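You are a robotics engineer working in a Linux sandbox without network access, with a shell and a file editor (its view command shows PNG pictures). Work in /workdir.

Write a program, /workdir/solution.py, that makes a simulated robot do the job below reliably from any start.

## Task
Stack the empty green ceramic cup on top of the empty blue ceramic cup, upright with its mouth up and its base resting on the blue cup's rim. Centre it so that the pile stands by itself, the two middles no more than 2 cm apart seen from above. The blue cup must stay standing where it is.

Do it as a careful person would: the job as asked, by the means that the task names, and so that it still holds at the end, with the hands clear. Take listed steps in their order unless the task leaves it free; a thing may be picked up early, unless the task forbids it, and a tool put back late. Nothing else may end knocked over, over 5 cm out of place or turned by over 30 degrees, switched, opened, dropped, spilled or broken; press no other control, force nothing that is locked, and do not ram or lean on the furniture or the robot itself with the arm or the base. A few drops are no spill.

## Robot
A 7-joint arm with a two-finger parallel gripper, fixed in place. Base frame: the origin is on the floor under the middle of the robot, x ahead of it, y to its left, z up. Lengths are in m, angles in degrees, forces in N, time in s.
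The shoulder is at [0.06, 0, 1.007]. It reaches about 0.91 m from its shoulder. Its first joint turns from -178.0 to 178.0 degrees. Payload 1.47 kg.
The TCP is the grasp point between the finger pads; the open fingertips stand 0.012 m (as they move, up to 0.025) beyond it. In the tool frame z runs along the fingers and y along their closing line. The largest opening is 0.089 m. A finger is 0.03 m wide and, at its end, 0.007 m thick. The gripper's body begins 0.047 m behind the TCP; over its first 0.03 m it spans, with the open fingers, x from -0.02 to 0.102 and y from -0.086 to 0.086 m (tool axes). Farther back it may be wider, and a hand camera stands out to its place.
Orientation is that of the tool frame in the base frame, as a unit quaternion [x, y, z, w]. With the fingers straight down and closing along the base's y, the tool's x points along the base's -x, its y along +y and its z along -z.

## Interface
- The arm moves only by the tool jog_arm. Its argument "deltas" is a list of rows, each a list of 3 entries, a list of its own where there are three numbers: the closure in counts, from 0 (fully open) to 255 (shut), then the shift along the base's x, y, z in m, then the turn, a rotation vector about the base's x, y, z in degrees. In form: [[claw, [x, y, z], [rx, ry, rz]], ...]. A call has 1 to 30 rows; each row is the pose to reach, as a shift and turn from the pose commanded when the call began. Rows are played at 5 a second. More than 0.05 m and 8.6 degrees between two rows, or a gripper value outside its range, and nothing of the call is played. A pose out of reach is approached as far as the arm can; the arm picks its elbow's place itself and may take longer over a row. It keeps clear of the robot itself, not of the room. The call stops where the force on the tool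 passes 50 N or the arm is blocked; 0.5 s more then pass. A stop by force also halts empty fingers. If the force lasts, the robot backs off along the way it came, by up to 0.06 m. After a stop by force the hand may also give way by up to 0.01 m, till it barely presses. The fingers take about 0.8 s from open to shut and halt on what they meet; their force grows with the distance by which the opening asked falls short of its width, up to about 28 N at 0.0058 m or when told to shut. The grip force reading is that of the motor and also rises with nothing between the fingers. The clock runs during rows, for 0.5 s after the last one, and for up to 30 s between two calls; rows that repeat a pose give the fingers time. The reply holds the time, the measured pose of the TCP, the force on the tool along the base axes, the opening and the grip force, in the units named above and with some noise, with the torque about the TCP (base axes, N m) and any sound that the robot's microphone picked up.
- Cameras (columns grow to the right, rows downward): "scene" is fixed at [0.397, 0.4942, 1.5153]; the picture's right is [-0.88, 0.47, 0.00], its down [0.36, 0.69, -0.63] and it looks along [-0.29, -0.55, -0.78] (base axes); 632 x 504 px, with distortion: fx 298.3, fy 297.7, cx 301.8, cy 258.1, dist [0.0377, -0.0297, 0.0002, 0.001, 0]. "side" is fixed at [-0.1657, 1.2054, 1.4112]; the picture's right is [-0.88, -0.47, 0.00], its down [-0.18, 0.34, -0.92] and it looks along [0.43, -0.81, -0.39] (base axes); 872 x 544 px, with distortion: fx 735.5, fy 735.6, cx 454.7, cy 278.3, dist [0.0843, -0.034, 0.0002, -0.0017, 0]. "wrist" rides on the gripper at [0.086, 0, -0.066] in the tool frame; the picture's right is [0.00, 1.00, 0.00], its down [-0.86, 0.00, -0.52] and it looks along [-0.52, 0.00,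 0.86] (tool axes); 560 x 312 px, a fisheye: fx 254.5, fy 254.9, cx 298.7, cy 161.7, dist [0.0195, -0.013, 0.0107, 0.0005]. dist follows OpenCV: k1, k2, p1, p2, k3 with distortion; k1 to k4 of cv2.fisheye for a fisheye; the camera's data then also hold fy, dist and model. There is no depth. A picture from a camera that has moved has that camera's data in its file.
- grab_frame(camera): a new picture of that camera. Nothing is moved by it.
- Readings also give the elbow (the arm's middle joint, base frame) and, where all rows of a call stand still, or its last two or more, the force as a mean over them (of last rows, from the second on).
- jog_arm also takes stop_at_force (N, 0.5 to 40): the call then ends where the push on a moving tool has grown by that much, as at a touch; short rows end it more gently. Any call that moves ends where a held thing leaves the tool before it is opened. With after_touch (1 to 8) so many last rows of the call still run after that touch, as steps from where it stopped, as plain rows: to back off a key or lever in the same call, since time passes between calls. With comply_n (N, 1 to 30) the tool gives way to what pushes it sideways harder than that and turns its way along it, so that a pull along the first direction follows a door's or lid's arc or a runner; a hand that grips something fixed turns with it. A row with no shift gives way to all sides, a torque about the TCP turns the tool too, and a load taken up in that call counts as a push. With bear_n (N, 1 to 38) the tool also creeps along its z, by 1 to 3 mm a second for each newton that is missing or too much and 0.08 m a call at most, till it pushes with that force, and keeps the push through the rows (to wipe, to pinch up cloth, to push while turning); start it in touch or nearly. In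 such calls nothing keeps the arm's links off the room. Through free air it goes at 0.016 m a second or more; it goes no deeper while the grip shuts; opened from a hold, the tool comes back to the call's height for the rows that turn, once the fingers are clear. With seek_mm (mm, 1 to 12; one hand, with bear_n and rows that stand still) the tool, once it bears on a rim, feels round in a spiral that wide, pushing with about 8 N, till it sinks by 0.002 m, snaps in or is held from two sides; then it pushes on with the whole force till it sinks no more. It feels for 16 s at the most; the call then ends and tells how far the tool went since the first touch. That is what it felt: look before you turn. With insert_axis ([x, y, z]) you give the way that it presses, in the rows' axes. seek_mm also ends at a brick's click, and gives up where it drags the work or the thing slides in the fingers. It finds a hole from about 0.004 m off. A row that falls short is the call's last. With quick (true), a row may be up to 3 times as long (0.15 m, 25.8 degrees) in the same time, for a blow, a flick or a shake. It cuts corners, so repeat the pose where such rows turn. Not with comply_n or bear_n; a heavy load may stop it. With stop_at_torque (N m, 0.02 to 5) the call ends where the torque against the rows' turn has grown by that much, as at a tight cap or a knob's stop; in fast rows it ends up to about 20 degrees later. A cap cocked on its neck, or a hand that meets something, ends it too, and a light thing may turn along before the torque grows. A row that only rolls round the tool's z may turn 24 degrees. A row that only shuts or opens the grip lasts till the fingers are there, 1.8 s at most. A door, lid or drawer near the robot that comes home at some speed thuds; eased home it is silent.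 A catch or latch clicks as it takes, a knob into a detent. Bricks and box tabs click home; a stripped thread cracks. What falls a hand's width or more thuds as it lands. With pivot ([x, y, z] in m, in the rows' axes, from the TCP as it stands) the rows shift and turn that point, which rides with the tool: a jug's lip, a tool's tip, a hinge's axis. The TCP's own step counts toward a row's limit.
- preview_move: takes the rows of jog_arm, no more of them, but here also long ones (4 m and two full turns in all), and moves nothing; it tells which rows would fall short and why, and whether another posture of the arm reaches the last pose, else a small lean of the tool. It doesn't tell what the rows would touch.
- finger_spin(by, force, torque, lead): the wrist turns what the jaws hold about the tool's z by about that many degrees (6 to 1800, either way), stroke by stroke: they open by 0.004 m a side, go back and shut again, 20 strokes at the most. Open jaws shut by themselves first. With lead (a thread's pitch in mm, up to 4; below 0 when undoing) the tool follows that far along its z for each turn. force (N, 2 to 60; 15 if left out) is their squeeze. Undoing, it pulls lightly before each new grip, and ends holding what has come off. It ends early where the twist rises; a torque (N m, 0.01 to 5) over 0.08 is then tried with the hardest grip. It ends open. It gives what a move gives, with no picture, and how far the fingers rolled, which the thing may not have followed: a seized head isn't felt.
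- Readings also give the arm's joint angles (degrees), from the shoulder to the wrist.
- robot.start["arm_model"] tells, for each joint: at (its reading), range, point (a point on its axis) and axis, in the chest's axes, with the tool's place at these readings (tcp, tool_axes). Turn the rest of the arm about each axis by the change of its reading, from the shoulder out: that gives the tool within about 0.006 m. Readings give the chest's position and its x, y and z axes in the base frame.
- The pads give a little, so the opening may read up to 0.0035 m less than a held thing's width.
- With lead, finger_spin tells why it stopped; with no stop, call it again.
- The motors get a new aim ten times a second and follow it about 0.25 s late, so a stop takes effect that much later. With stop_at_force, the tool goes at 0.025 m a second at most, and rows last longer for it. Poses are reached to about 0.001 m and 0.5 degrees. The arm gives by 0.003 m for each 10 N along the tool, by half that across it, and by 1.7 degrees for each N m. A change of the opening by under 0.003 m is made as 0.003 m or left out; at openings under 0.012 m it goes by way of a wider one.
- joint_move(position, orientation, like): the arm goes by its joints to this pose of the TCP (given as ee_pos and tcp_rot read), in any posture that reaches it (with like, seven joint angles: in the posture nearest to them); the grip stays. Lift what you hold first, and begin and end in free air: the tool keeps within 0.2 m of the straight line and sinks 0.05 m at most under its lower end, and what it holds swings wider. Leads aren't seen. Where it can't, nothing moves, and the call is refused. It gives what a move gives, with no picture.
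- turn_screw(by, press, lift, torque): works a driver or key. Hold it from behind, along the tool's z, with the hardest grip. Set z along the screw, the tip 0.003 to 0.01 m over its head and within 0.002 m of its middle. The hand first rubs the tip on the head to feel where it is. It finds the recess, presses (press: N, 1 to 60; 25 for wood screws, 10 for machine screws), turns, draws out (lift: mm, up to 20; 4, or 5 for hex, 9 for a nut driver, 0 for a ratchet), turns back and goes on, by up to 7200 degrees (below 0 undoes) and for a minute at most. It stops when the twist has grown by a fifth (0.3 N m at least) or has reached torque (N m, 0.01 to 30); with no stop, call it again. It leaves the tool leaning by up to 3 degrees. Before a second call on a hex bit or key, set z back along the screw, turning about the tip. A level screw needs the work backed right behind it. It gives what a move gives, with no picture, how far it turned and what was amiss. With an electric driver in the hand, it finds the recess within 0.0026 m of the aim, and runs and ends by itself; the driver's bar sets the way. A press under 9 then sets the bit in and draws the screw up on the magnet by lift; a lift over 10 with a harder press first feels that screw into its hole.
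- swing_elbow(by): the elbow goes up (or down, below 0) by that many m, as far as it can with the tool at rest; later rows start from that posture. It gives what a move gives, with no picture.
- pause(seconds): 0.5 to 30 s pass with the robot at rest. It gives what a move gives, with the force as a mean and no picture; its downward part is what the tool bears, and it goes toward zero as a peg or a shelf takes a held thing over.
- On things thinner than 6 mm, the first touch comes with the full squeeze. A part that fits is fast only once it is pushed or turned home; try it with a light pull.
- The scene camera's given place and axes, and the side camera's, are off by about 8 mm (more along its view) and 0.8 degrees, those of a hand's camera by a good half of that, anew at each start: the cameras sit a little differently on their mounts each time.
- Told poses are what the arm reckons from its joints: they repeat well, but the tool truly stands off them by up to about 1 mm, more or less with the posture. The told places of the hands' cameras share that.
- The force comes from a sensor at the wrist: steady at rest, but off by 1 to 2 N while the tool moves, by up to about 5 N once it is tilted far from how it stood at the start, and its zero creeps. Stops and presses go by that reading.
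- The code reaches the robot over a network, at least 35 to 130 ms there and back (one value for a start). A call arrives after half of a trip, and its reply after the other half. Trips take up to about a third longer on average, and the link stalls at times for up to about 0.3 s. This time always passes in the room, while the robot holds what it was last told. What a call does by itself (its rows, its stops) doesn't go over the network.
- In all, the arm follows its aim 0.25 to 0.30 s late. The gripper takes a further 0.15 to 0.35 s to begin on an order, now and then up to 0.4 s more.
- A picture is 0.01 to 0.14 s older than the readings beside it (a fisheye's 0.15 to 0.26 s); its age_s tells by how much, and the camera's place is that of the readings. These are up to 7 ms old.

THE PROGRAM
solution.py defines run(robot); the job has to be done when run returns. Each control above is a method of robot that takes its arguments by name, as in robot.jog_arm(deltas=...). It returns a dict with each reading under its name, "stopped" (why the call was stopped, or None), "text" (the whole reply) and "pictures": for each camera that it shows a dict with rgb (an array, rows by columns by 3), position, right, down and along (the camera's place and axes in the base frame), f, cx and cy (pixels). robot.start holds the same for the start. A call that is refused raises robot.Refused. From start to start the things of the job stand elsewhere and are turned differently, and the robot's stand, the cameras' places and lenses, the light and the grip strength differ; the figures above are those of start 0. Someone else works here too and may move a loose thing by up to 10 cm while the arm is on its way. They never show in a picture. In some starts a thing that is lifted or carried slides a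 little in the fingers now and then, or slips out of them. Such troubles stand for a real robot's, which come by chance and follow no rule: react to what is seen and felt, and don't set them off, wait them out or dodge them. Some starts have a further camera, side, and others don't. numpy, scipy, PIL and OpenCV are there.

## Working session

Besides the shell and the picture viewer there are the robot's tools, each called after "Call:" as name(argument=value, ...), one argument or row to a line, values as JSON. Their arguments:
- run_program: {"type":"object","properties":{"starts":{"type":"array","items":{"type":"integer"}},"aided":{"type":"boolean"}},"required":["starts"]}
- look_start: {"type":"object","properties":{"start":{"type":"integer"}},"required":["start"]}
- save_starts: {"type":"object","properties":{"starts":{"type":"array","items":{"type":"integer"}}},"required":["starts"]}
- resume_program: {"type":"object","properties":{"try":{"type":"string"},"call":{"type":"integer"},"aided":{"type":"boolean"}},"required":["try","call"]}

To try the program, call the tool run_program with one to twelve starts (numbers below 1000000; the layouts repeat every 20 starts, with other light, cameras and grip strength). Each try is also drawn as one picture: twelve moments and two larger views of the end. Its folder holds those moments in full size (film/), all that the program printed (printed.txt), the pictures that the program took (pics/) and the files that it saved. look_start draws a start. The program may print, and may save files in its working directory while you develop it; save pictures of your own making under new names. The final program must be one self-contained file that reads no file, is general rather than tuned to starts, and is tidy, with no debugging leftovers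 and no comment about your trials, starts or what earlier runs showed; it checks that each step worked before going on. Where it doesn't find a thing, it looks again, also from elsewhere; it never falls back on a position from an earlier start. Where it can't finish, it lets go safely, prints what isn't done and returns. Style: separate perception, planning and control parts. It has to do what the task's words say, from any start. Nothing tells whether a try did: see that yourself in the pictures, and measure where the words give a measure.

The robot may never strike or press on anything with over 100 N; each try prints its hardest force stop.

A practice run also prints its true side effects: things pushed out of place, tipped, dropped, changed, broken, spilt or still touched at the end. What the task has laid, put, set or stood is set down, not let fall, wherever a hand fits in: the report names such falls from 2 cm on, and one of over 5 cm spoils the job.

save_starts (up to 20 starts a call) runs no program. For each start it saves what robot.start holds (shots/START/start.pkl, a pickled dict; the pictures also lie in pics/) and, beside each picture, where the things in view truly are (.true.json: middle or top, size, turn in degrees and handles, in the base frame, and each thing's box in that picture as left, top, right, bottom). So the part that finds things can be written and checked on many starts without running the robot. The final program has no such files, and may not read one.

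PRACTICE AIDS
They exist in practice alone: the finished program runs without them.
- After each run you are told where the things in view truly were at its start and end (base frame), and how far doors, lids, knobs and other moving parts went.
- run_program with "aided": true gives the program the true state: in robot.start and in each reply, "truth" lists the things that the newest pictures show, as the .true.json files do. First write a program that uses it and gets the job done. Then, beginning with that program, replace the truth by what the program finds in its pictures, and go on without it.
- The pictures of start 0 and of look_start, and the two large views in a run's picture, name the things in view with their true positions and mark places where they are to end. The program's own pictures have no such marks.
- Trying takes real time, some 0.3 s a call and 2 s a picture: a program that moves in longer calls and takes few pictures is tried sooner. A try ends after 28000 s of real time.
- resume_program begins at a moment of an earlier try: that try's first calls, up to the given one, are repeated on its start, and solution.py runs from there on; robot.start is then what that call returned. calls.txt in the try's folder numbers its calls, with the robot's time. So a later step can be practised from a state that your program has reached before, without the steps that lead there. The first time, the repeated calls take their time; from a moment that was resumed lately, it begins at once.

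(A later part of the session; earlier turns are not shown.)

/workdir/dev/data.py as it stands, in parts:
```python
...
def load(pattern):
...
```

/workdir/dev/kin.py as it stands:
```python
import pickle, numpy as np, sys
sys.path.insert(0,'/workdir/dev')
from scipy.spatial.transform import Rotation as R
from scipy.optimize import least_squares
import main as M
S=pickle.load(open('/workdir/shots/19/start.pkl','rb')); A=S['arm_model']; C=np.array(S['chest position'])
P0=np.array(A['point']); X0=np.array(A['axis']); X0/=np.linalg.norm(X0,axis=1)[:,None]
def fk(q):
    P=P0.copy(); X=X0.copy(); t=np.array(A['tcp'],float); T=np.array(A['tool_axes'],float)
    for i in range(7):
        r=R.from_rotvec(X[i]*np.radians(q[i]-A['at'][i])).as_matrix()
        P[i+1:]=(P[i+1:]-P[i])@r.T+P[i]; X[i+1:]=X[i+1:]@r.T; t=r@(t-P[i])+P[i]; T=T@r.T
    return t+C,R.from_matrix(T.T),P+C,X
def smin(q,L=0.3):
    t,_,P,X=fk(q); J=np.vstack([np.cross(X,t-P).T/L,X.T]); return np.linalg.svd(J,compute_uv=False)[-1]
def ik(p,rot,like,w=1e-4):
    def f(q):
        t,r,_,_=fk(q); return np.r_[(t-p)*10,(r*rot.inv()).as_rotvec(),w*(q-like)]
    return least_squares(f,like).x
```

```bash
cd /workdir && python3 - <<'EOF'
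import pickle, numpy as np
np.set_printoptions(precision=3, suppress=True, linewidth=200)
for s in (13,17):
    log=pickle.load(open(f'runs/012_start{s}/log.pkl','rb')); prev=None
    for i,(tag,rep,last) in enumerate(log):
        b={x['name']:x for x in rep.get('truth') or []}.get('paint brush pot')
        if b and b['centre']!=prev: print(s,i,tag,b['centre'],'after',[l[0][-14:] for l in log[max(i-7,0):i]]); prev=b['centre']
log=pickle.load(open('runs/012_start6/log.pkl','rb'))
for i,(tag,rep,last) in list(enumerate(log))[26:56]:
    g={x['name']:x for x in rep.get('truth') or []}.get('pencil pot')
    if rep['call']=='grab_frame': print(i,'   pic',g and (g['centre'],g['tilt']))
    else: print(i,tag[-16:],rep['call'][:5],np.array(rep['ee_pos']),rep['gripper_width'],rep['joint angles'],rep['text'].split('\n')[-1][:110] if 'chest axes' not in rep['text'].split('\n')[-1] else '')
EOF
```

```text
13 0 start [0.499, 0.209, 0.802] after []
13 31 fetch/carry/bring [0.503, 0.202, 0.802] after ['e/measure_hold', 'fetch/take', 'd/measure_hold', 'ch/carry/bring', 'd/measure_hold', 'ch/carry/bring', 'd/measure_hold']
13 34 stand_down [0.504, 0.202, 0.802] after ['ch/carry/bring', 'd/measure_hold', 'ch/carry/bring', 'd/measure_hold', 'ch/carry/bring', 'd/measure_hold', 'let_go']
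13 35 release [0.502, 0.194, 0.802] after ['d/measure_hold', 'ch/carry/bring', 'd/measure_hold', 'ch/carry/bring', 'd/measure_hold', 'let_go', 'stand_down']
13 60 seat [0.502, 0.194, 0.803] after ['d/measure_hold', 'ch/carry/bring', 'd/measure_hold', 'ch/carry/bring', 'd/measure_hold', 'seat/bring', 'd/measure_hold']
13 62 seat/release [0.502, 0.194, 0.802] after ['d/measure_hold', 'ch/carry/bring', 'd/measure_hold', 'seat/bring', 'd/measure_hold', 'seat', 'd/measure_hold']
17 0 start [0.433, 0.297, 0.802] after []
17 24 release [0.427, 0.288, 0.802] after ['d/measure_hold', 'ch/carry/bring', 'd/measure_hold', 'ch/carry/bring', 'd/measure_hold', 'let_go', 'stand_down']
26 etch/carry/bring jog_a [0.63  0.334 0.841] 0.0528 [36.6, 34.3, -13.5, 99.2, -118.6, -3.3, 126.9] 
27    pic ([0.627, 0.333, 0.822], 0)
28 etch/carry/bring jog_a [0.715 0.296 0.842] 0.0528 [32.8, 48.2, -23.4, 79.1, -111.6, -18.6, 120.5] 
29    pic ([0.712, 0.296, 0.822], 0)
30 etch/carry/bring jog_a [0.715 0.295 0.924] 0.0528 [41.9, 49.1, -41.3, 67.6, -120.2, -34.2, 140.1] 
31    pic ([0.712, 0.295, 0.905], 0)
32 seat/bring jog_a [0.765 0.274 0.924] 0.0528 [29.0, 69.6, -52.4, 26.9, -119.2, -49.3, 162.5] 
33 seat/bring pause [0.766 0.274 0.925] 0.0528 [28.9, 69.5, -52.2, 26.9, -119.1, -49.2, 162.2] 
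34 seat/bring jog_a [0.767 0.273 0.924] 0.0528 [28.7, 69.7, -52.5, 26.7, -118.6, -49.2, 162.1] 
35 seat/bring pause [0.766 0.273 0.925] 0.0528 [28.7, 69.7, -52.8, 26.6, -118.3, -49.4, 162.1] 
36 seat/bring jog_a [0.767 0.272 0.925] 0.0528 [29.1, 70.0, -55.4, 27.1, -115.5, -49.6, 161.3] 
37 seat/bring pause [0.767 0.272 0.925] 0.0528 [29.1, 70.0, -55.4, 27.1, -115.5, -49.6, 161.3] 
38 let_go jog_a [0.767 0.272 0.925] 0.0528 [29.1, 70.0, -55.4, 27.1, -115.5, -49.6, 161.3] 
39 stand_down jog_a [0.765 0.272 0.932] 0.0528 [33.8, 70.8, -70.9, 34.4, -98.2, -53.0, 155.2] 
40 stand_down pause [0.766 0.272 0.932] 0.0528 [33.8, 70.9, -70.8, 34.4, -98.3, -53.0, 155.2] 
41 stand_down jog_a [0.766 0.271 0.935] 0.0528 [29.6, 73.0, -73.5, 24.8, -98.0, -55.0, 161.3] 
42 stand_down pause [0.765 0.272 0.935] 0.0528 [29.5, 73.1, -73.5, 24.3, -98.2, -55.0, 161.7] 
43 stand_down jog_a [0.765 0.272 0.937] 0.0528 [29.7, 72.8, -73.4, 24.9, -98.1, -55.1, 161.2] 
44 stand_down pause [0.765 0.272 0.937] 0.0528 [29.8, 72.7, -73.4, 25.0, -98.2, -55.2, 161.3] 
45 stand_down jog_a [0.765 0.272 0.907] 0.0528 [39.0, 70.1, -69.6, 46.8, -94.1, -49.5, 145.9] stopped in row 10: the force on the tool changed by as much as was asked; the commanded pose now lies on the r
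46 stand_down jog_a [0.765 0.271 0.907] 0.0528 [38.8, 70.2, -69.6, 46.6, -94.2, -49.5, 146.0] stopped in row 2: the force on the tool changed by as much as was asked; the commanded pose now lies on the ro
47 stand_down jog_a [0.764 0.272 0.907] 0.0528 [39.0, 70.0, -69.4, 47.1, -94.1, -49.4, 145.6] stopped in row 2: the force on the tool changed by as much as was asked; the commanded pose now lies on the ro
48 release jog_a [0.765 0.272 0.907] 0.0888 [39.1, 70.0, -69.4, 47.1, -94.1, -49.4, 145.6] 
49 release jog_a [0.764 0.271 0.941] 0.0888 [32.7, 71.9, -75.5, 30.8, -95.2, -55.5, 157.6] 
50 release pause [0.764 0.272 0.941] 0.0888 [32.7, 71.8, -75.5, 30.9, -95.2, -55.4, 157.6] 
51 release jog_a [0.763 0.271 0.95 ] 0.0888 [32.3, 71.3, -75.9, 29.8, -95.5, -56.2, 158.5] 
52 release pause [0.763 0.271 0.949] 0.0888 [32.3, 71.4, -75.9, 29.8, -95.4, -56.2, 158.4] 
53 release jog_a [0.762 0.27  0.955] 0.0888 [33.3, 71.2, -78.3, 31.7, -93.0, -57.0, 157.3] 
54 release pause [0.761 0.27  0.955] 0.0888 [33.3, 71.1, -78.2, 31.6, -93.1, -57.0, 157.3] 
55 inspect_pile jog_a [0.76  0.27  0.965] 0.0888 [31.1, 71.3, -80.2, 26.5, -92.5, -58.5, 160.7] 
```

```bash
cd /workdir; sed -n 1,430p dev/main.py
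```

```text
"""Stack the green cup on the blue cup.

The wrist camera finds both cups and is calibrated on the green one. The hand takes that cup from
above, leaning outward for reach, carries it close over bare table, raises it beside the blue cup
and lowers it onto the rim until it is felt to rest. Its seat in the fingers is measured all the way.
"""
import copy
from contextlib import suppress
from dataclasses import dataclass

import cv2
import numpy as np
from scipy import ndimage
from scipy.optimize import least_squares
from scipy.spatial.transform import Rotation

UP = np.array([0.0, 0.0, 1.0])

# The robot (m). The wrist is given as its distance behind the TCP and its offset from the tool's axis.
SHOULDER = np.array([0.06, 0.0, 1.007])
WRIST_BEHIND, WRIST_ASIDE, WRIST_REACH = 0.247, 0.076, 0.635
CAMERA_ON_TOOL = np.array([0.086, 0.0, -0.066])
CAMERA_PITCH = 31.0
OPEN, SHUT = 0, 255

# The cups (m). The table's nominal height only guides the first search; the true one is measured.
CUP_RADIUS, CUP_HEIGHT = 0.027, 0.085
NOMINAL_TABLE = 0.76

# The circles that a cup shows from above, as (radius, depth below the mouth), and the weight of each.
OUTER, LIP, FLOOR = range(3)
CIRCLES = np.array([[0.0268, 0.0015], [0.0231, 0.001], [0.0226, 0.0785]])
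TRUST = np.array([1.0, 0.5, 1.0])
MIN_SUPPORT = 0.55

# The handling (m, degrees).
APPROACH, HOVER, GRIP_DEPTH = 0.1, 0.045, 0.025  # the TCP over, over and under the green cup's mouth
TABLE_GAP, RIM_GAP = 0.02, 0.018  # under the carried cup
STAND_OFF = 0.085  # from the blue cup's middle to where the green one is raised
REGRIP_SLIDE, MAX_SLIDE, MAX_SWING = 0.01, 0.02, 8.0  # in the fingers: near the table, once raised, anywhere
MAX_LEAN = 2.5
SEAT_TOLERANCE, PILE_TOLERANCE = 0.004, 0.01
ATTEMPTS = 10


def unit(v):
    return v / np.maximum(np.linalg.norm(v, axis=-1, keepdims=True), 1e-12)


def ramp(x, zero, one):
    return np.clip((x - zero) / (one - zero), 0, 1)


def grid(*ranges):
    return np.stack(np.meshgrid(*ranges, indexing="ij"), axis=-1).reshape(-1, len(ranges))


def apart(a, b):
    """Distance seen from above."""
    return np.linalg.norm((a - b)[..., :2], axis=-1)


def at_level(point, z):
    return np.array([point[0], point[1], z])


def angle_between(a, b):
    return np.degrees(np.arccos(np.clip(a @ b, -1, 1)))


@dataclass
class Cup:
    """Pose of a cup: the middle of its mouth, and the unit axis from its base to its mouth."""
    mouth: np.ndarray
    axis: np.ndarray

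    @property
    def base(self):
        return self.mouth - CUP_HEIGHT * self.axis


# ======================================================================================= perception

class View:
    """A picture with the model of its camera, balanced to white and read for one cup's colour."""

    def __init__(self, picture, colour):
        self.position = np.array(picture["position"], float)
        self.axes = np.array([picture[key] for key in ("right", "down", "along")], float)
        self.focal = np.array([picture["f"], picture.get("fy", picture["f"])])
        self.centre = np.array([picture["cx"], picture["cy"]])
        self.dist = np.r_[picture.get("dist", []), np.zeros(5)][:5]
        self.fisheye = picture.get("model") == "fisheye"
        self.colour = colour

        rgb = np.asarray(picture["rgb"], np.float32)
        unclipped = rgb[rgb.max(axis=2) < 254][::7]
        level = unclipped.mean(axis=1)
        white = np.median(unclipped[level >= np.percentile(level, 45)], axis=0)
        self.rgb = cv2.GaussianBlur(rgb, (0, 0), 0.8) / np.maximum(white, 1)
        self.shade = self.rgb.mean(axis=2)
        r, g, b = self.rgb.transpose(2, 0, 1)
        self.tint = (g - (r + b) / 2) / (g + 0.1) if colour == "green" else 0.5 * (b - r) / (b + 0.1)
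        smooth, around = cv2.blur(self.tint, (3, 3)), np.ones((7, 7))
        self.near_tint = ramp(cv2.dilate(smooth, around), 0.04, 0.1)
        self.near_plain = ramp(cv2.erode(smooth, around), 0.11, 0.06)

    def mounted(self, mount):
        """The same picture with the camera shifted by mount[:3] and turned by mount[3:]."""
        view = copy.copy(self)
        view.position = self.position + mount[:3] @ self.axes
        view.axes = Rotation.from_rotvec(mount[3:]).as_matrix().T @ self.axes
        return view

    def local(self, points):
        return (points - self.position) @ self.axes.T

    def project(self, points):
        """Pixels of points in the base frame; far outside the picture for points out of view."""
        local, k = self.local(points), self.dist
        xy, depth = local[..., :2], local[..., 2:]
        angle = np.arctan2(np.linalg.norm(xy, axis=-1, keepdims=True), depth)
        if self.fisheye:
            a2 = angle ** 2
            plane = unit(xy) * angle * (1 + a2 * (k[0] + a2 * (k[1] + a2 * (k[2] + a2 * k[3]))))
        else:
            plane = xy / np.maximum(depth, 1e-3)
            r2 = (plane ** 2).sum(axis=-1, keepdims=True)
            plane = plane * (1 + r2 * (k[0] + r2 * (k[1] + r2 * k[4])))
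        return np.where(angle < (1.3 if self.fisheye else 1.0), plane * self.focal + self.centre, -1e3)

    def shows(self, pixels, margin=1):
        size = np.array(self.shade.shape[::-1])
        return ((pixels >= margin) & (pixels <= size - 1 - margin)).all(axis=-1)

    def glaze(self):
        """Per pixel, from 0 to 1, how much it looks like the cup's glaze."""
        r, g, b = self.rgb.transpose(2, 0, 1)
        if self.colour == "green":
            hue = ramp((g - np.maximum(r, b)) / (g + 0.05), 0.03, 0.12) * ramp(b / (g + 0.02), 0.2, 0.35)
            return hue * ramp((b - r) / (g + 0.05), 0.25, 0.15) * ramp(g, 1.1, 0.9)
        hue = ramp((b - r) / (b + 0.05), 0.15, 0.35) * ramp((b - g) / (b + 0.05), 0.05, 0.14)
        return hue * ramp(b, 0.85, 0.65)


def sample(image, pixels):
    return ndimage.map_coordinates(image, [pixels[..., 1], pixels[..., 0]], order=1, mode="nearest")


def spokes(axis, count):
    """Unit vectors spread evenly round an axis that is not level, or round each of several."""
    first = unit(np.cross(axis, [1.0, 0.0, 0.0]))
    second = np.cross(axis, first)
    turn = np.linspace(0, 2 * np.pi, count, endpoint=False)[:, None]
    return first[..., None, :] * np.cos(turn) + second[..., None, :] * np.sin(turn)


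def circle_points(mouth, axis, count):
    """Points on the circles of one cup or of several, indexed [circle, ..., point, xyz]."""
    around = spokes(axis, count)
    return np.array([(mouth - depth * axis)[..., None, :] + radius * around for radius, depth in CIRCLES])


def outline(view, mouth, axis, count):
    """Pixels of the circles, their outward normals in the picture, and which of them are visible."""
    points = circle_points(mouth, axis, count)
    pixels = view.project(points)
    tangent = np.roll(pixels, 1, axis=-2) - np.roll(pixels, -1, axis=-2)
    normals = unit(np.stack([tangent[..., 1], -tangent[..., 0]], axis=-1))
    visible = view.shows(pixels, 3)
    floor, eye = points[FLOOR] - mouth[..., None, :], (view.position - mouth)[..., None, :]
    above, below = np.abs((eye * axis[..., None, :]).sum(axis=-1, keepdims=True)), CIRCLES[FLOOR, 1]
    through_mouth = floor + (eye - floor) * below / (below + above)
    visible[FLOOR] &= np.linalg.norm(through_mouth, axis=-1) < CIRCLES[LIP, 0] - 0.001
    return pixels, normals, visible


def contrast(view, pixels, offset):
    """Edge strength across points of the circles.

    Outward, the picture brightens at each circle; the tint fades at lip and rim and sets in round the floor.
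    """
    inner, outer = sample(view.shade, pixels - offset), sample(view.shade, pixels + offset)
    brighter = (outer - inner) / (0.15 + (outer + inner) / 2)
    brighter[OUTER] = np.maximum(outer - inner, 0)[OUTER]
    paler = sample(view.tint, pixels - offset) - sample(view.tint, pixels + offset)
    paler[FLOOR] *= -1
    strength = (brighter + 2.5 * paler) * sample(view.near_tint, pixels)
    strength[OUTER] *= sample(view.near_plain, pixels[OUTER])
    return strength


class Edges:
    """The edges that a picture shows within some pixels of the circles of a supposed cup."""
    COUNT = 72

    def __init__(self, view, cup, reach):
        self.view = view
        pixels, self.normals, self.visible = outline(view, cup.mouth, cup.axis, self.COUNT)
        steps = np.arange(-reach, reach + 0.01, 0.25)
        normals = self.normals[..., None, :]
        rise = contrast(view, pixels[..., None, :] + steps[:, None] * normals, 0.75 * normals)
        peaks = rise * (rise >= ndimage.maximum_filter1d(rise, 3))
        peaks[..., [0, -1]] = 0
        best = (peaks * np.exp(-0.5 * (steps / reach) ** 2)).argmax(axis=-1)
        strength = np.take_along_axis(peaks, best[..., None], axis=-1)[..., 0]
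        self.pixels = pixels + steps[best][..., None] * self.normals
        self.weight = self.visible * ramp(strength, 0.02, 0.15) * TRUST[:, None]

    def misfit(self, cup):
        """How far, in pixels, the circles of this cup lie from the edges."""
        pixels = self.view.project(circle_points(cup.mouth, cup.axis, self.COUNT))
        return ((pixels - self.pixels) * self.normals).sum(axis=-1)

    def support(self, cup):
        """The share of the visible circles that lies on an edge."""
        on_edge = (np.abs(self.misfit(cup)) < 1.0) & (self.weight > 0.05)
        return on_edge.sum() / max(self.visible.sum(), self.COUNT)


def fit_cup(view, cup, free_axis=False):
    """Pull a supposed cup onto the edges in the picture; gives the cup and its support."""
    def varied(x):
        return Cup(cup.mouth + 0.001 * x[:3], unit(cup.axis + 0.01 * free_axis * x[3:] @ spokes(cup.axis, 4)[:2]))

    for reach in (4.0, 4.0, 3.0, 2.0, 1.5):
        edges = Edges(view, cup, reach)
        best = least_squares(lambda x: np.r_[(edges.weight * edges.misfit(varied(x)))[edges.visible], 0.1 * x],
                             np.zeros(5), loss="cauchy", f_scale=reach / 4, max_nfev=10)
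        cup = varied(best.x)
    return cup, edges.support(cup)


def best_match(view, mouths, axes, blur):
    """Of many supposed cups, the one whose circles lie best on edges, to within `blur` pixels."""
    pixels, normals, visible = outline(view, mouths, axes, 32)
    evidence = np.tanh(contrast(view, pixels, blur * normals) / 0.5) * visible
    best = (TRUST @ (evidence.sum(axis=2) / np.maximum(visible.sum(axis=2), 16))).argmax()
    return Cup(mouths[best], axes[best])


def spot_cup(view, level):
    """The place within reach where the picture best shows a cup's mouth at about this level, or None."""
    span = np.arange(-0.92, 0.92, 0.005)
    mouths = grid(SHOULDER[0] + span, span, [level])
    mouths = mouths[apart(mouths, SHOULDER) < 0.92]
    pixels = view.project(mouths)
    mouths = mouths[view.shows(pixels) & (sample(view.rgb[..., 1], pixels) < 0.7)]
    glaze, ring = view.glaze(), spokes(UP, 16)
    inside = view.project(mouths[:, None] + 0.75 * CUP_RADIUS * ring)
    filled = (sample(glaze, inside) * view.shows(inside)).mean(axis=1)
    outside = sample(glaze, view.project(mouths[:, None] + 1.3 * CUP_RADIUS * ring))
    clear_of_wall = unit(mouths[:, :2] - view.position[:2]) @ ring[:, :2].T > -0.3
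    scores = filled - (outside * clear_of_wall).sum(axis=1) / clear_of_wall.sum(axis=1)
    return mouths[scores.argmax()] if len(scores) and scores.max() > 0.6 else None


def measure_standing(view, level, free_axis=False):
    """The pose of an upright cup whose mouth is at about this level, or None."""
    mouth = spot_cup(view, level)
    if mouth is None:
        return None
    for blur, count, depth in ((4.0, 4, 0.2), (1.5, 3, 0.06)):
        distance, sight = np.linalg.norm(mouth - view.position), unit(mouth - view.position)
        span = np.arange(-count, count + 1) * blur / view.focal[0]
        shifts = distance * grid(span, span, np.linspace(-depth, depth, 9))
        mouths = mouth + shifts[:, :2] @ spokes(sight, 4)[:2] + shifts[:, 2:] * sight
        mouth = best_match(view, mouths, np.tile(UP, (len(mouths), 1)), blur).mouth
    cup, support = fit_cup(view, Cup(mouth, UP), free_axis)
    return cup if support >= MIN_SUPPORT else None


def measure_held(view, expected, closing):
    """The pose of the cup between the fingers, or None. It may have slid, or swung about the closing line."""
    fits = [fit_cup(view, expected, free_axis=True)]
    cup = expected
    for blur, step, swing, downward in ((4.0, 0.002, 4.0, 0.05), (1.5, 0.0007, 1.2, 0.003)):
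        sideways = np.cross(closing, cup.axis)
        tries = grid(np.arange(-5, 6) * step, np.arange(-2 * step, downward, 1.5 * step),
                     np.radians(np.arange(-5, 6) * swing))
        mouths = cup.mouth + tries[:, :1] * sideways - tries[:, 1:2] * cup.axis
        cup = best_match(view, mouths, np.cos(tries[:, 2:]) * cup.axis + np.sin(tries[:, 2:]) * sideways, blur)
    fits.append(fit_cup(view, cup, free_axis=True))
    cup, support = max(fits, key=lambda fit: fit[1])
    return cup if support >= MIN_SUPPORT else None


def on_level(view, point, level):
    """Where the line of sight to a point meets a known level."""
    sight = point - view.position
    return view.position + sight * (level - view.position[2]) / sight[2]


def fit_mount(sightings):
    """The shift and turn of the wrist camera on its mount, from (view, cup) pairs of one standing cup."""
    spread = np.array([0.003, 0.003, 0.007, 0.005, 0.005, 0.005])
    origin = sightings[0][1].mouth

    def residuals(x):
        parts = [x[:6]]
        for view, cup in sightings:
            true = view.mounted(x[:6] * spread)
            parts.append((true.local(origin + 0.001 * x[6:]) - view.local(cup.mouth)) / [0.0005, 0.0005, 0.004])
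            if angle_between(view.axes[2], -UP) < 10:
                parts.append((true.axes @ UP - view.axes @ cup.axis) / 0.003)
        return np.concatenate(parts)

    return least_squares(residuals, np.zeros(9)).x[:6] * spread


class TableMap:
    """How far each place on the table is from anything but bare table, the two cups left aside."""
    CELL, HALF = 0.004, 0.6

    def __init__(self, view, cups):
        rgb = cv2.GaussianBlur(view.rgb, (0, 0), 1.0)
        coloured = np.linalg.norm(rgb - view.shade[..., None], axis=2) / (view.shade + 0.1) > 0.2
        edged = np.hypot(*np.gradient(np.log(rgb + 0.1), axis=(0, 1))).max(axis=2) > 0.18
        clutter = (coloured | edged | (view.shade < 0.3)).astype(np.uint8)
        for mouth in cups:
            ring = 1.35 * CUP_RADIUS * spokes(UP, 16)
            body = view.project(np.vstack([mouth + ring, mouth - CUP_HEIGHT * UP + ring]))
            cv2.fillConvexPoly(clutter, cv2.convexHull(body.round().astype(np.int32)), 0)
        middle = np.mean(cups, axis=0) - CUP_HEIGHT * UP
        span = np.arange(-self.HALF, self.HALF, self.CELL)
        pixels = view.project(middle + grid(span, span, [0.0]))
        bare = view.shows(pixels) & (sample(clutter.astype(np.float32), pixels) < 0.5)
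        self.corner = middle[:2] - self.HALF
        self.distance = ndimage.distance_transform_edt(bare.reshape(len(span), -1)) * self.CELL

    def clearance(self, points):
        return ndimage.map_coordinates(self.distance, ((points[:, :2] - self.corner) / self.CELL).T, order=1)


# ========================================================================================= planning

def bearing(point, origin=SHOULDER):
    """Direction of a point seen from above, in degrees from the base's x."""
    return np.degrees(np.arctan2(point[1] - origin[1], point[0] - origin[0]))


def toward(heading):
    return np.array([np.cos(np.radians(heading)), np.sin(np.radians(heading)), 0.0])


def hand_rotation(heading, tilt):
    """Fingers down and leaning by `tilt` toward `heading`, closing level, with the camera ahead."""
    return Rotation.from_euler("ZY", [heading, -tilt], degrees=True) * Rotation.from_euler("x", 180, degrees=True)


def reachable(position, rotation):
    along = rotation.apply([0, 0, 1.0])
    arm = position - WRIST_BEHIND * along - SHOULDER
    across = np.linalg.norm(np.cross(arm, along))
    return np.hypot(across - WRIST_ASIDE, arm @ along) < WRIST_REACH


def camera_pose(target, distance, swivel=0.0, tilt=CAMERA_PITCH):
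    """The hand's pose that has the target in the middle of the picture; by default from straight above."""
    heading = bearing(target) + swivel
    rotation = hand_rotation(heading, tilt)
    sight = hand_rotation(heading, tilt - CAMERA_PITCH).apply([0, 0, 1.0])
    return target - distance * sight - rotation.apply(CAMERA_ON_TOOL), rotation


def overview_pose(place):
    """High over a place on the table, with the picture pitched so that the fingers hide none of it."""
    above = SHOULDER + toward(bearing(place)) * np.clip(apart(place, SHOULDER), 0.45, 0.66)
    rotation = hand_rotation(bearing(place), CAMERA_PITCH - 13)
    return at_level(above, place[2] + 0.42) - rotation.apply(CAMERA_ON_TOOL), rotation


def search_places(guess):
    """Places to look over for the cups: a guess, then near and far on either side of it."""
    return [guess] + [at_level(SHOULDER + radius * toward(bearing(guess) + turn), guess[2])
                      for radius in (0.5, 0.66) for turn in (-35, 0, 35)]


def calibration_poses(mouth):
    """Views of a cup that differ by a swivel and by a tilt, which together show the camera's offset."""
    swivels = [camera_pose(mouth, 0.2, swivel=swivel) for swivel in (70, 50, 30)]
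    tilts = [camera_pose(mouth, 0.2, tilt=tilt) for tilt in (3, 58)]
    return [next((pose for pose in poses if reachable(*pose)), poses[-1]) for poses in (swivels, tilts)]


def polyline(corners, step):
    """Points from the first corner to the last, at most `step` apart."""
    points = [corners[0]]
    for a, b in zip(corners, corners[1:]):
        points += list(np.linspace(a, b, int(np.ceil(apart(a, b) / step)) + 1)[1:])
    return np.array(points)


def plan_route(green, blue, table_map):
    """Corners of a way from the green cup to a stop beside the blue one, and whether it is all bare table."""
    if apart(green, blue) < STAND_OFF + 0.01:
        return [green], True
    blue = at_level(blue, green[2])
    straight = [green, blue + STAND_OFF * unit(green - blue)]
    routes = [straight]
    aside = np.cross(UP, unit(blue - green))
    for share, offset in grid([0.25, 0.5, 0.75], np.arange(-0.14, 0.15, 0.02)):
        via = green + share * (blue - green) + offset * aside
        if apart(via, blue) > STAND_OFF + 0.02 and abs(offset) < 0.4 * apart(green, blue):
            routes.append([green, via, blue + STAND_OFF * unit(via - blue)])

    def cost(route):
        clearance = table_map.clearance(polyline(route, 0.005))
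        length = apart(np.array(route[1:]), np.array(route[:-1])).sum() + 0.01 * len(route)
        return length + 2.0 * np.maximum(CUP_RADIUS + 0.02 - clearance, 0).sum()

    best = min(routes, key=cost)
    clearance = table_map.clearance(polyline(best, 0.005))
    bare = clearance.min() > min(CUP_RADIUS + 0.004, clearance[0] - 0.005)
    return (best, True) if bare else (straight, False)


def finger_room(mouth, heading, neighbour):
    """The gap between the open fingers round one cup and another cup."""
    offset = neighbour - mouth
    ahead, aside = offset @ toward(heading), abs(offset @ toward(heading + 90))
    return np.hypot(max(abs(ahead + 0.01) - 0.035, 0), max(aside - 0.068, 0)) - CUP_RADIUS


@dataclass
class Plan:
    """How the cup is moved. A swivel is the hand's heading less the bearing of the cup in it."""
    tilt: float
    pick_swivel: float
    place_swivel: float
```

```bash
cd /workdir; sed -n 430,860p dev/main.py; cat dev/build.sh; cat dev/k2.py
```

```text
    place_swivel: float
    stops: list  # (place, height of the cup's base over the table, swivel), up to beside the blue rim
    refuges: np.ndarray  # places on the way where the cup can be stood down


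def plan_stops(route, bare, pick_swivel, place_swivel):
    """Low along a bare route, so that a slip would be a short fall; else high enough to clear a cup."""
    high = CUP_HEIGHT + RIM_GAP
    places = polyline(route, 0.1)
    swivels = np.linspace(pick_swivel, place_swivel, len(places))
    stops = [(place, TABLE_GAP if bare else high, swivel) for place, swivel in zip(places, swivels)]
    if bare:
        stops.append((places[-1], high, swivels[-1]))
    if swivels[-1] != place_swivel:
        stops.append((places[-1], high, place_swivel))
    return stops


def steady_swivel(place):
    """The least swivel at a place. Near the robot, fingers in line with the forearm make the arm singular."""
    return 45.0 * ramp(apart(place, SHOULDER), 0.7, 0.58)


def plan_move(green, blue, table_map):
    """A way to take, carry and place the cup within the arm's reach, or None."""
    route, bare = plan_route(green, blue, table_map)
    arrival = (bearing(blue, route[-1]) - bearing(blue) + 180) % 360 - 180

    def swivels(tilt, *mouths):
        return [swivel for swivel in np.copysign(np.arange(0, 126, 5), arrival)
                if all(reachable(mouth + APPROACH * UP, hand_rotation(bearing(mouth) + swivel, tilt))
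                       for mouth in mouths)]

    def steadiness(swivel, *places):
        return min(abs(swivel), max(map(steady_swivel, places)))

    for tilt in (30.0, 38.0, 46.0):
        picks = swivels(tilt, green)
        places = [swivel for swivel in swivels(tilt, route[-1], blue + CUP_HEIGHT * UP)
                  if abs(arrival - swivel) <= 60]  # keeps the blue cup in view from the last stop
        if picks and places:
            place = max(places, key=lambda swivel: (steadiness(swivel, route[-1], blue), -abs(swivel)))
            pick = max(picks, key=lambda swivel: (min(finger_room(green, bearing(green) + swivel, blue), 0.012),
                                                  steadiness(swivel, green), -abs(swivel - place)))
            return Plan(tilt, pick, place, plan_stops(route, bare, pick, place),
                        polyline(route if bare else route[:1], 0.005))
    return None


def choose_refuges(plan, hand, blue):
    """Where to stand the cup down, clear of the blue one: the nearest place on the way, then the first."""
    room = apart(plan.refuges, blue)
    places = plan.refuges[room >= min(STAND_OFF - 0.01, room.max())]
    return places[apart(places, hand).argmin()], places[0]


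def carrying_pose(held, base, swivel, tilt):
    """The hand's pose that has the held cup (given in the tool frame) upright with its base at a place."""
    rotation = hand_rotation(bearing(base) + swivel, tilt)
    rotation = Rotation.align_vectors([UP], [rotation.apply(held.axis)])[0] * rotation
    return base - rotation.apply(held.base), rotation


# ========================================================================================== control

class Setback(Exception):
    """A step did not work; the job is begun anew from what is then seen."""


class Arm:
    """Moves to absolute poses, the grip, and the wrist camera."""

    def __init__(self, robot):
        self.robot, self.reading = robot, robot.start
        self.claw = OPEN
        self.home = self.position
        self.camera = self.rotation.inv().apply(robot.start["pictures"]["wrist"]["position"] - self.position)

    @property
    def position(self):
        return np.array(self.reading["ee_pos"], float)

    @property
    def rotation(self):
        return Rotation.from_quat(self.reading["tcp_rot"])

    @property
    def width(self):
        return self.reading["gripper_width"]

    def to_tool(self, cup):
        return Cup(self.rotation.inv().apply(cup.mouth - self.position), self.rotation.inv().apply(cup.axis))

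    def from_tool(self, cup):
        return Cup(self.position + self.rotation.apply(cup.mouth), self.rotation.apply(cup.axis))

    def is_at(self, position, rotation):
        return (np.linalg.norm(position - self.position) < 0.0025
                and np.degrees((rotation * self.rotation.inv()).magnitude()) < 1.5)

    def settle(self):
        self.reading = self.robot.pause(seconds=2.0)

    def picture(self):
        """A picture from the wrist, taken with the hand at rest where it was last read."""
        for _ in range(5):
            picture = self.robot.grab_frame(camera="wrist")["pictures"]["wrist"]
            if np.linalg.norm(self.position + self.rotation.apply(self.camera) - picture["position"]) < 0.002:
                return picture
            self.settle()
        raise Setback("the arm does not come to rest")

    def jog(self, shifts, turns, **options):
        """Play rows; tells whether the call ran to its end."""
        rows = [[self.claw, list(map(float, shift)), list(map(float, turn))] for shift, turn in zip(shifts, turns)]
        self.reading = self.robot.jog_arm(deltas=rows, **options)
        return not self.reading["stopped"]

    def grip(self, claw):
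        self.claw = claw
        self.jog(np.zeros((2, 3)), np.zeros((2, 3)))

    def move(self, position, rotation, speed=0.2):
        """Go straight to a pose, easing in and out."""
        for _ in range(3):
            shift, turn = position - self.position, (rotation * self.rotation.inv()).as_rotvec(degrees=True)
            count = int(1.5 * max(np.linalg.norm(shift) / (speed / 5), np.linalg.norm(turn) / 8.0)) + 1
            way = np.linspace(0, 1, min(count, 28) + 1)[1:]
            way = (way * way * (3 - 2 * way) * min(28 / count, 1))[:, None]
            way = np.vstack([way, way[-1], way[-1]])
            if not self.jog(way * shift, way * turn):
                raise Setback(f"a move ended early ({self.reading['stopped']})")
            if count <= 28 and not self.is_at(position, rotation):
                self.settle()
            if self.is_at(position, rotation):
                return
        raise Setback("the arm does not reach a pose")

    def rise_to(self, z):
        if self.position[2] < z - 0.005:
            self.move(at_level(self.position, z), self.rotation, speed=0.12)

    def lower(self, depth, force):
        """Go down slowly by `depth` at most; tells whether something was touched."""
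        steps = np.linspace(0, depth, min(int(depth / 0.004) + 1, 30) + 1)[1:, None]
        return not self.jog(-steps * UP, 0 * steps * UP, stop_at_force=force)

    def swing(self, position, rotation):
        """Go to a pose high in free air, in a posture with the elbow up."""
        try:
            self.reading = self.robot.joint_move(position=position.tolist(), orientation=rotation.as_quat().tolist(),
                                                 like=[float(bearing(position)), -10, 0, 105, 0, 60, 0])
        except self.robot.Refused:
            self.move(position, rotation)


class Job:
    """The steps of the job, each checked before the next."""

    def __init__(self, robot):
        self.arm = Arm(robot)
        self.mount = None  # the wrist camera's shift and turn from its told place
        self.level = NOMINAL_TABLE + CUP_HEIGHT  # of the mouth of a cup that stands on the table
        self.seen = {}  # where each cup's mouth was seen last
        self.plan = None
        self.held = None  # the green cup in the tool frame
        self.rim = None  # the middle of the blue cup's rim, measured from close by
        for colour in ("green", "blue"):
            spots = [spot_cup(View(picture, colour), self.level) for picture in robot.start["pictures"].values()]
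            spots = [spot for spot in spots if spot is not None]
            if spots:
                self.seen[colour] = min(spots, key=lambda spot: apart(np.array(spots), spot).sum())

    def attempt(self):
        """Do what is left of the job; gives how far the two middles end apart."""
        top = None if self.rim is None else self.inspect_pile()
        if not self.is_centred(top):
            if top is None:
                self.fetch()
            else:
                self.take(top.mouth, self.plan.place_swivel)
            self.seat()
            top = self.inspect_pile()
            if not self.is_centred(top):
                raise Setback("the green cup is not seen centred on the blue one")
        self.withdraw()
        return apart(top.mouth, self.rim)

    def is_centred(self, top):
        return top is not None and apart(top.mouth, self.rim) < PILE_TOLERANCE and angle_between(top.axis, UP) < 4

    def fetch(self):
        """Find the green cup on the table and bring it to beside the blue cup's rim."""
        self.rim = None
        table_map = self.survey()
        green = self.inspect_green()
        plan = plan_move(green, self.seen["blue"], table_map)
        if plan is None:
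            raise Setback("a cup is out of reach")
        self.plan = plan
        self.take(green, plan.pick_swivel)
        self.level = self.arm.from_tool(self.held).mouth[2]
        self.rim = self.measure_blue(self.carry())

    def view(self, picture, colour):
        view = View(picture, colour)
        return view if self.mount is None else view.mounted(self.mount)

    def look_over(self, place):
        """Look down on a place from high up; gives the view and the colours of the cups found in it."""
        self.arm.rise_to(self.level + CUP_HEIGHT + 0.075)
        self.arm.swing(*overview_pose(place))
        picture, found = self.arm.picture(), set()
        for colour in ("green", "blue"):
            view = self.view(picture, colour)
            spot = spot_cup(view, self.level)
            if spot is not None:
                self.seen[colour] = spot
                found.add(colour)
        return view, found

    def survey(self):
        """Find both cups, searching round if need be, and map the table between them."""
        guess = np.mean(list(self.seen.values()), axis=0) if self.seen else self.arm.home
        found = set()
        for place in search_places(at_level(guess, self.level)):
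            view, new = self.look_over(place)
            found |= new
            if len(found) == 2:
                between = np.mean(list(self.seen.values()), axis=0)
                if apart(between, place) > 0.06:
                    view, _ = self.look_over(between)
                return TableMap(view, list(self.seen.values()))
        raise Setback(f"no standing {' or '.join(sorted({'green', 'blue'} - found))} cup is to be seen")

    def sight_green(self, near, tolerance, free_axis=False):
        """Measure the standing green cup from here; it has to be about where it is expected."""
        for _ in range(2):
            view = self.view(self.arm.picture(), "green")
            cup = measure_standing(view, near[2], free_axis)
            if cup is not None:
                self.seen["green"] = cup.mouth
                if apart(cup.mouth, near) > tolerance:
                    raise Setback("the green cup has moved")
                return view, cup
        raise Setback("the green cup is not seen standing where it was")

    def inspect_green(self):
        """Measure the green cup from above; the first time, calibrate the camera on it."""
        rough = self.seen["green"]
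        above = camera_pose(rough, 0.2)
        self.arm.move(*above)
        view, cup = self.sight_green(rough, 0.04, free_axis=True)
        if self.mount is not None:
            return cup.mouth
        sightings = [(view, cup)]
        for pose in calibration_poses(cup.mouth):
            self.arm.move(*pose)
            sightings.append(self.sight_green(cup.mouth, 0.03, free_axis=len(sightings) == 1))
        self.arm.move(*above)
        view, cup = self.sight_green(cup.mouth, 0.002, free_axis=True)
        self.mount = fit_mount(sightings + [(view, cup)])
        true = view.mounted(self.mount)
        mouth = true.position + view.local(cup.mouth) @ true.axes
        self.level = mouth[2]
        return mouth

    def measure_hold(self, expected):
        """The cup between the fingers as the camera sees it (or None), and the picture."""
        for _ in range(2):
            picture = self.arm.picture()
            cup = measure_held(self.view(picture, "green"), expected, self.arm.rotation.apply([0, 1.0, 0]))
            if cup is not None:
                break
        return cup, picture

    def take(self, mouth, swivel):
        """Grip the standing green cup just below its rim."""
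        arm, rotation = self.arm, hand_rotation(bearing(mouth) + swivel, self.plan.tilt)
        arm.move(mouth + APPROACH * UP, rotation)
        arm.move(mouth + HOVER * UP, rotation, speed=0.1)
        mouth = self.sight_green(mouth, 0.015)[1].mouth
        if apart(mouth, arm.position) > 0.002:
            arm.move(mouth + HOVER * UP, rotation, speed=0.05)
        if arm.lower(arm.position[2] - mouth[2] + GRIP_DEPTH, force=6):
            raise Setback("the fingers met something on the way down")
        cup, _ = self.measure_hold(Cup(mouth, UP))
        if cup is None or apart(cup.mouth, arm.position) > 0.006:
            raise Setback("the green cup is not between the fingers")
        self.held = arm.to_tool(cup)
        arm.grip(SHUT)
        self.check_hold()

    def check_hold(self):
        """Make sure that the cup is in the fingers and note how it sits there; gives the picture."""
        if abs(self.arm.width - 2 * CUP_RADIUS) > 0.006:
            raise Setback("the green cup is not in the fingers")
        cup, picture = self.measure_hold(self.arm.from_tool(self.held))
        if cup is None:
            raise Setback("the green cup sits in the fingers in an unknown way")
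        self.held = self.arm.to_tool(cup)
        return picture

    def bring(self, place, height, swivel):
        """Bring the held cup upright to a height over a place on the table; gives the picture from there."""
        base = at_level(place, self.level - CUP_HEIGHT + height)
        self.arm.move(*carrying_pose(self.held, base, swivel, self.plan.tilt), speed=0.12)
        picture = self.check_hold()
        blue = spot_cup(self.view(picture, "blue"), self.level)
        if blue is not None and apart(blue, self.seen["blue"]) > 0.03:
            self.seen["blue"] = blue
            raise Setback("the blue cup has moved")
        return picture

    def carry(self):
        """Carry the cup along the stops, making up for small slides; gives the picture from the last one."""
        taken = self.held
        for place, height, swivel in self.plan.stops:
            picture = self.bring(place, height, swivel)
            slide = np.linalg.norm(self.held.mouth - taken.mouth)
            if (slide > (MAX_SLIDE if height > TABLE_GAP else REGRIP_SLIDE)
                    or angle_between(self.held.axis, taken.axis) > MAX_SWING):
                raise Setback("the green cup has slid too far in the fingers")
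        return picture

    def measure_blue(self, picture):
        """The middle of the blue cup's rim, from close by."""
        for _ in range(2):
            view = self.view(picture, "blue")
            cup = measure_standing(view, self.level)
            if cup is not None and apart(cup.mouth, self.seen["blue"]) < 0.03:
                self.seen["blue"] = on_level(view, cup.mouth, self.level)
                return self.seen["blue"]
            picture = self.arm.picture()
        raise Setback("the blue cup is not seen standing where it was")

    def seat(self):
        """Lower the held cup onto the rim, and let go only once it is felt and seen to rest there."""
        arm, rim = self.arm, self.rim
        for _ in range(5):
            missing = rim[2] + RIM_GAP - arm.from_tool(self.held).base[2]
            if missing > RIM_GAP / 2:
                arm.rise_to(arm.position[2] + missing)
            self.bring(rim, CUP_HEIGHT + RIM_GAP, self.plan.place_swivel)
            cup = arm.from_tool(self.held)
            if apart(cup.base, rim) > SEAT_TOLERANCE / 2 or angle_between(cup.axis, UP) > MAX_LEAN:
                continue
            touched = arm.lower(max(cup.base[2] - rim[2], 0) + 0.008, force=3)
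            self.check_hold()
            base = arm.from_tool(self.held).base
            if touched and apart(base, rim) < SEAT_TOLERANCE and abs(base[2] - rim[2]) < SEAT_TOLERANCE:
                self.release()
                return
        raise Setback("the green cup does not come to rest on the rim")

    def release(self):
        """Open the fingers and take them up off the cup."""
        self.arm.grip(OPEN)
        if self.arm.width < 2 * CUP_RADIUS + 0.02:
            raise Setback("the fingers do not open")
        self.arm.rise_to(self.arm.position[2] + GRIP_DEPTH + HOVER)

    def inspect_pile(self):
        """The pose of the green cup if it stands one cup's height up, over the blue one; else None."""
        mouth = self.rim + CUP_HEIGHT * UP
        self.arm.rise_to(mouth[2] + HOVER)
        for distance in (0.17, 0.2):
            self.arm.move(*camera_pose(mouth, distance, self.plan.place_swivel, self.plan.tilt))
            cup = measure_standing(self.view(self.arm.picture(), "green"), mouth[2], free_axis=True)
            if cup is not None and apart(cup.mouth, mouth) < 0.03 and abs(cup.mouth[2] - mouth[2]) < 0.015:
                return cup
        return None

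    def withdraw(self):
        """Take the hand farther from the pile, up and toward the robot."""
        away = 0.05 * UP - 0.08 * toward(bearing(self.arm.position))
        with suppress(Setback):
            self.arm.move(self.arm.position + away, self.arm.rotation)

    def let_go(self):
        """After a setback: stand the cup on the table if it is still held, and clear the hand."""
        arm = self.arm
        if arm.claw == SHUT:
            arm.grip(SHUT)  # lets fingers that have lost the cup close fully
            if arm.width < 0.003:
                arm.rise_to(self.level + HOVER)
            else:
                for place in choose_refuges(self.plan, arm.position, self.seen["blue"]):
                    if self.stand_down(place):
                        break
            self.release()
        arm.rise_to(self.level + APPROACH)

    def stand_down(self, place):
        """Level the held cup over a free place and lower it; tells whether something bears it."""
        arm, table = self.arm, self.level - CUP_HEIGHT
        with suppress(Setback):
            if apart(place, arm.position) > 0.02:
                arm.rise_to(self.level + CUP_HEIGHT + GRIP_DEPTH)
                arm.move(at_level(place, arm.position[2]), arm.rotation, speed=0.12)
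            cup = arm.from_tool(self.held)
            if angle_between(cup.axis, UP) > MAX_LEAN:
                rotation = Rotation.align_vectors([UP], [cup.axis])[0] * arm.rotation
                base = at_level(place, max(cup.base[2], table + 0.01))
                arm.move(base - rotation.apply(self.held.base), rotation, speed=0.1)
        for _ in range(3):
            touched = arm.lower(max(arm.from_tool(self.held).base[2] - table, 0) + 0.012, force=3)
            if arm.from_tool(self.held).base[2] - table < SEAT_TOLERANCE:
                break
        return touched


def run(robot):
    job = Job(robot)
    for _ in range(ATTEMPTS):
        try:
            offset = job.attempt()
        except (Setback, robot.Refused) as setback:
            print(f"Setback: {setback}.")
            try:
                job.let_go()
            except (Setback, robot.Refused) as trouble:
                print(f"While letting go: {trouble}.")
        else:
            print(f"Done: the green cup stands on the blue cup, {1000 * offset:.1f} mm off its middle.")
            return
    print("Not done: the green cup does not stand on the blue cup.")
cd /workdir; cat dev/main.py dev/tail.py > solution.py; python3 -m py_compile solution.py
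from kin import *
import glob, json
class Free:
    def clearance(self,p): return np.ones(len(p))
rng=np.random.default_rng(0)
for k in range(20):
    th={}
    for f in glob.glob(f'/workdir/shots/{k}/pics/*.true.json'):
        j=json.load(open(f)); j=j if isinstance(j,list) else j.get('things',j)
        for t in j: th[t['name']]=t
    g0=np.r_[th['pencil pot']['centre'][:2],0.845]; b=np.r_[th['paint brush pot']['centre'][:2],0.845]
    line=''; worst=(9,); fails=0; tilts=set(); room=1
    for n in range(9):
        g=g0+(0.09*M.toward(45*n) if n else 0)
        if M.apart(g,b)<0.07: continue
        p=M.plan_move(g,b,Free())
        if p is None: fails+=1; continue
        tilts.add(p.tilt); room=min(room,M.finger_room(g,M.bearing(g)+p.pick_swivel,b))
        poses=[(g,z,p.pick_swivel) for z in (0.82,0.86)]+[(pl,0.82+h,sw) for pl,h,sw in p.stops]+[(b,z,p.place_swivel) for z in (0.905,0.975)]
        v=[]
        for pl,z,sw in poses:
            br=M.bearing(pl); q=ik(M.at_level(pl,z),M.hand_rotation(br+sw,p.tilt),np.array([br,10,0,130,np.sign(sw)*40,20,-sw*1.2]))
            t=fk(q)[0]; v.append((smin(q) if np.linalg.norm(t-M.at_level(pl,z))<0.002 else -1,n,round(float(M.apart(pl,M.SHOULDER)),2),round(z,2),round(float(sw))))
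        worst=min(worst,min(v))
        if n==0: line='%2d rg %.2f rb %.2f pick %4d place %4d smin %.3f'%(k,M.apart(g,M.SHOULDER),M.apart(b,M.SHOULDER),p.pick_swivel,p.place_swivel,min(v)[0])
    print(line,'| moved: %.3f'%worst[0],worst[1:],'fails',fails,tilts,'room %.3f'%room)
```

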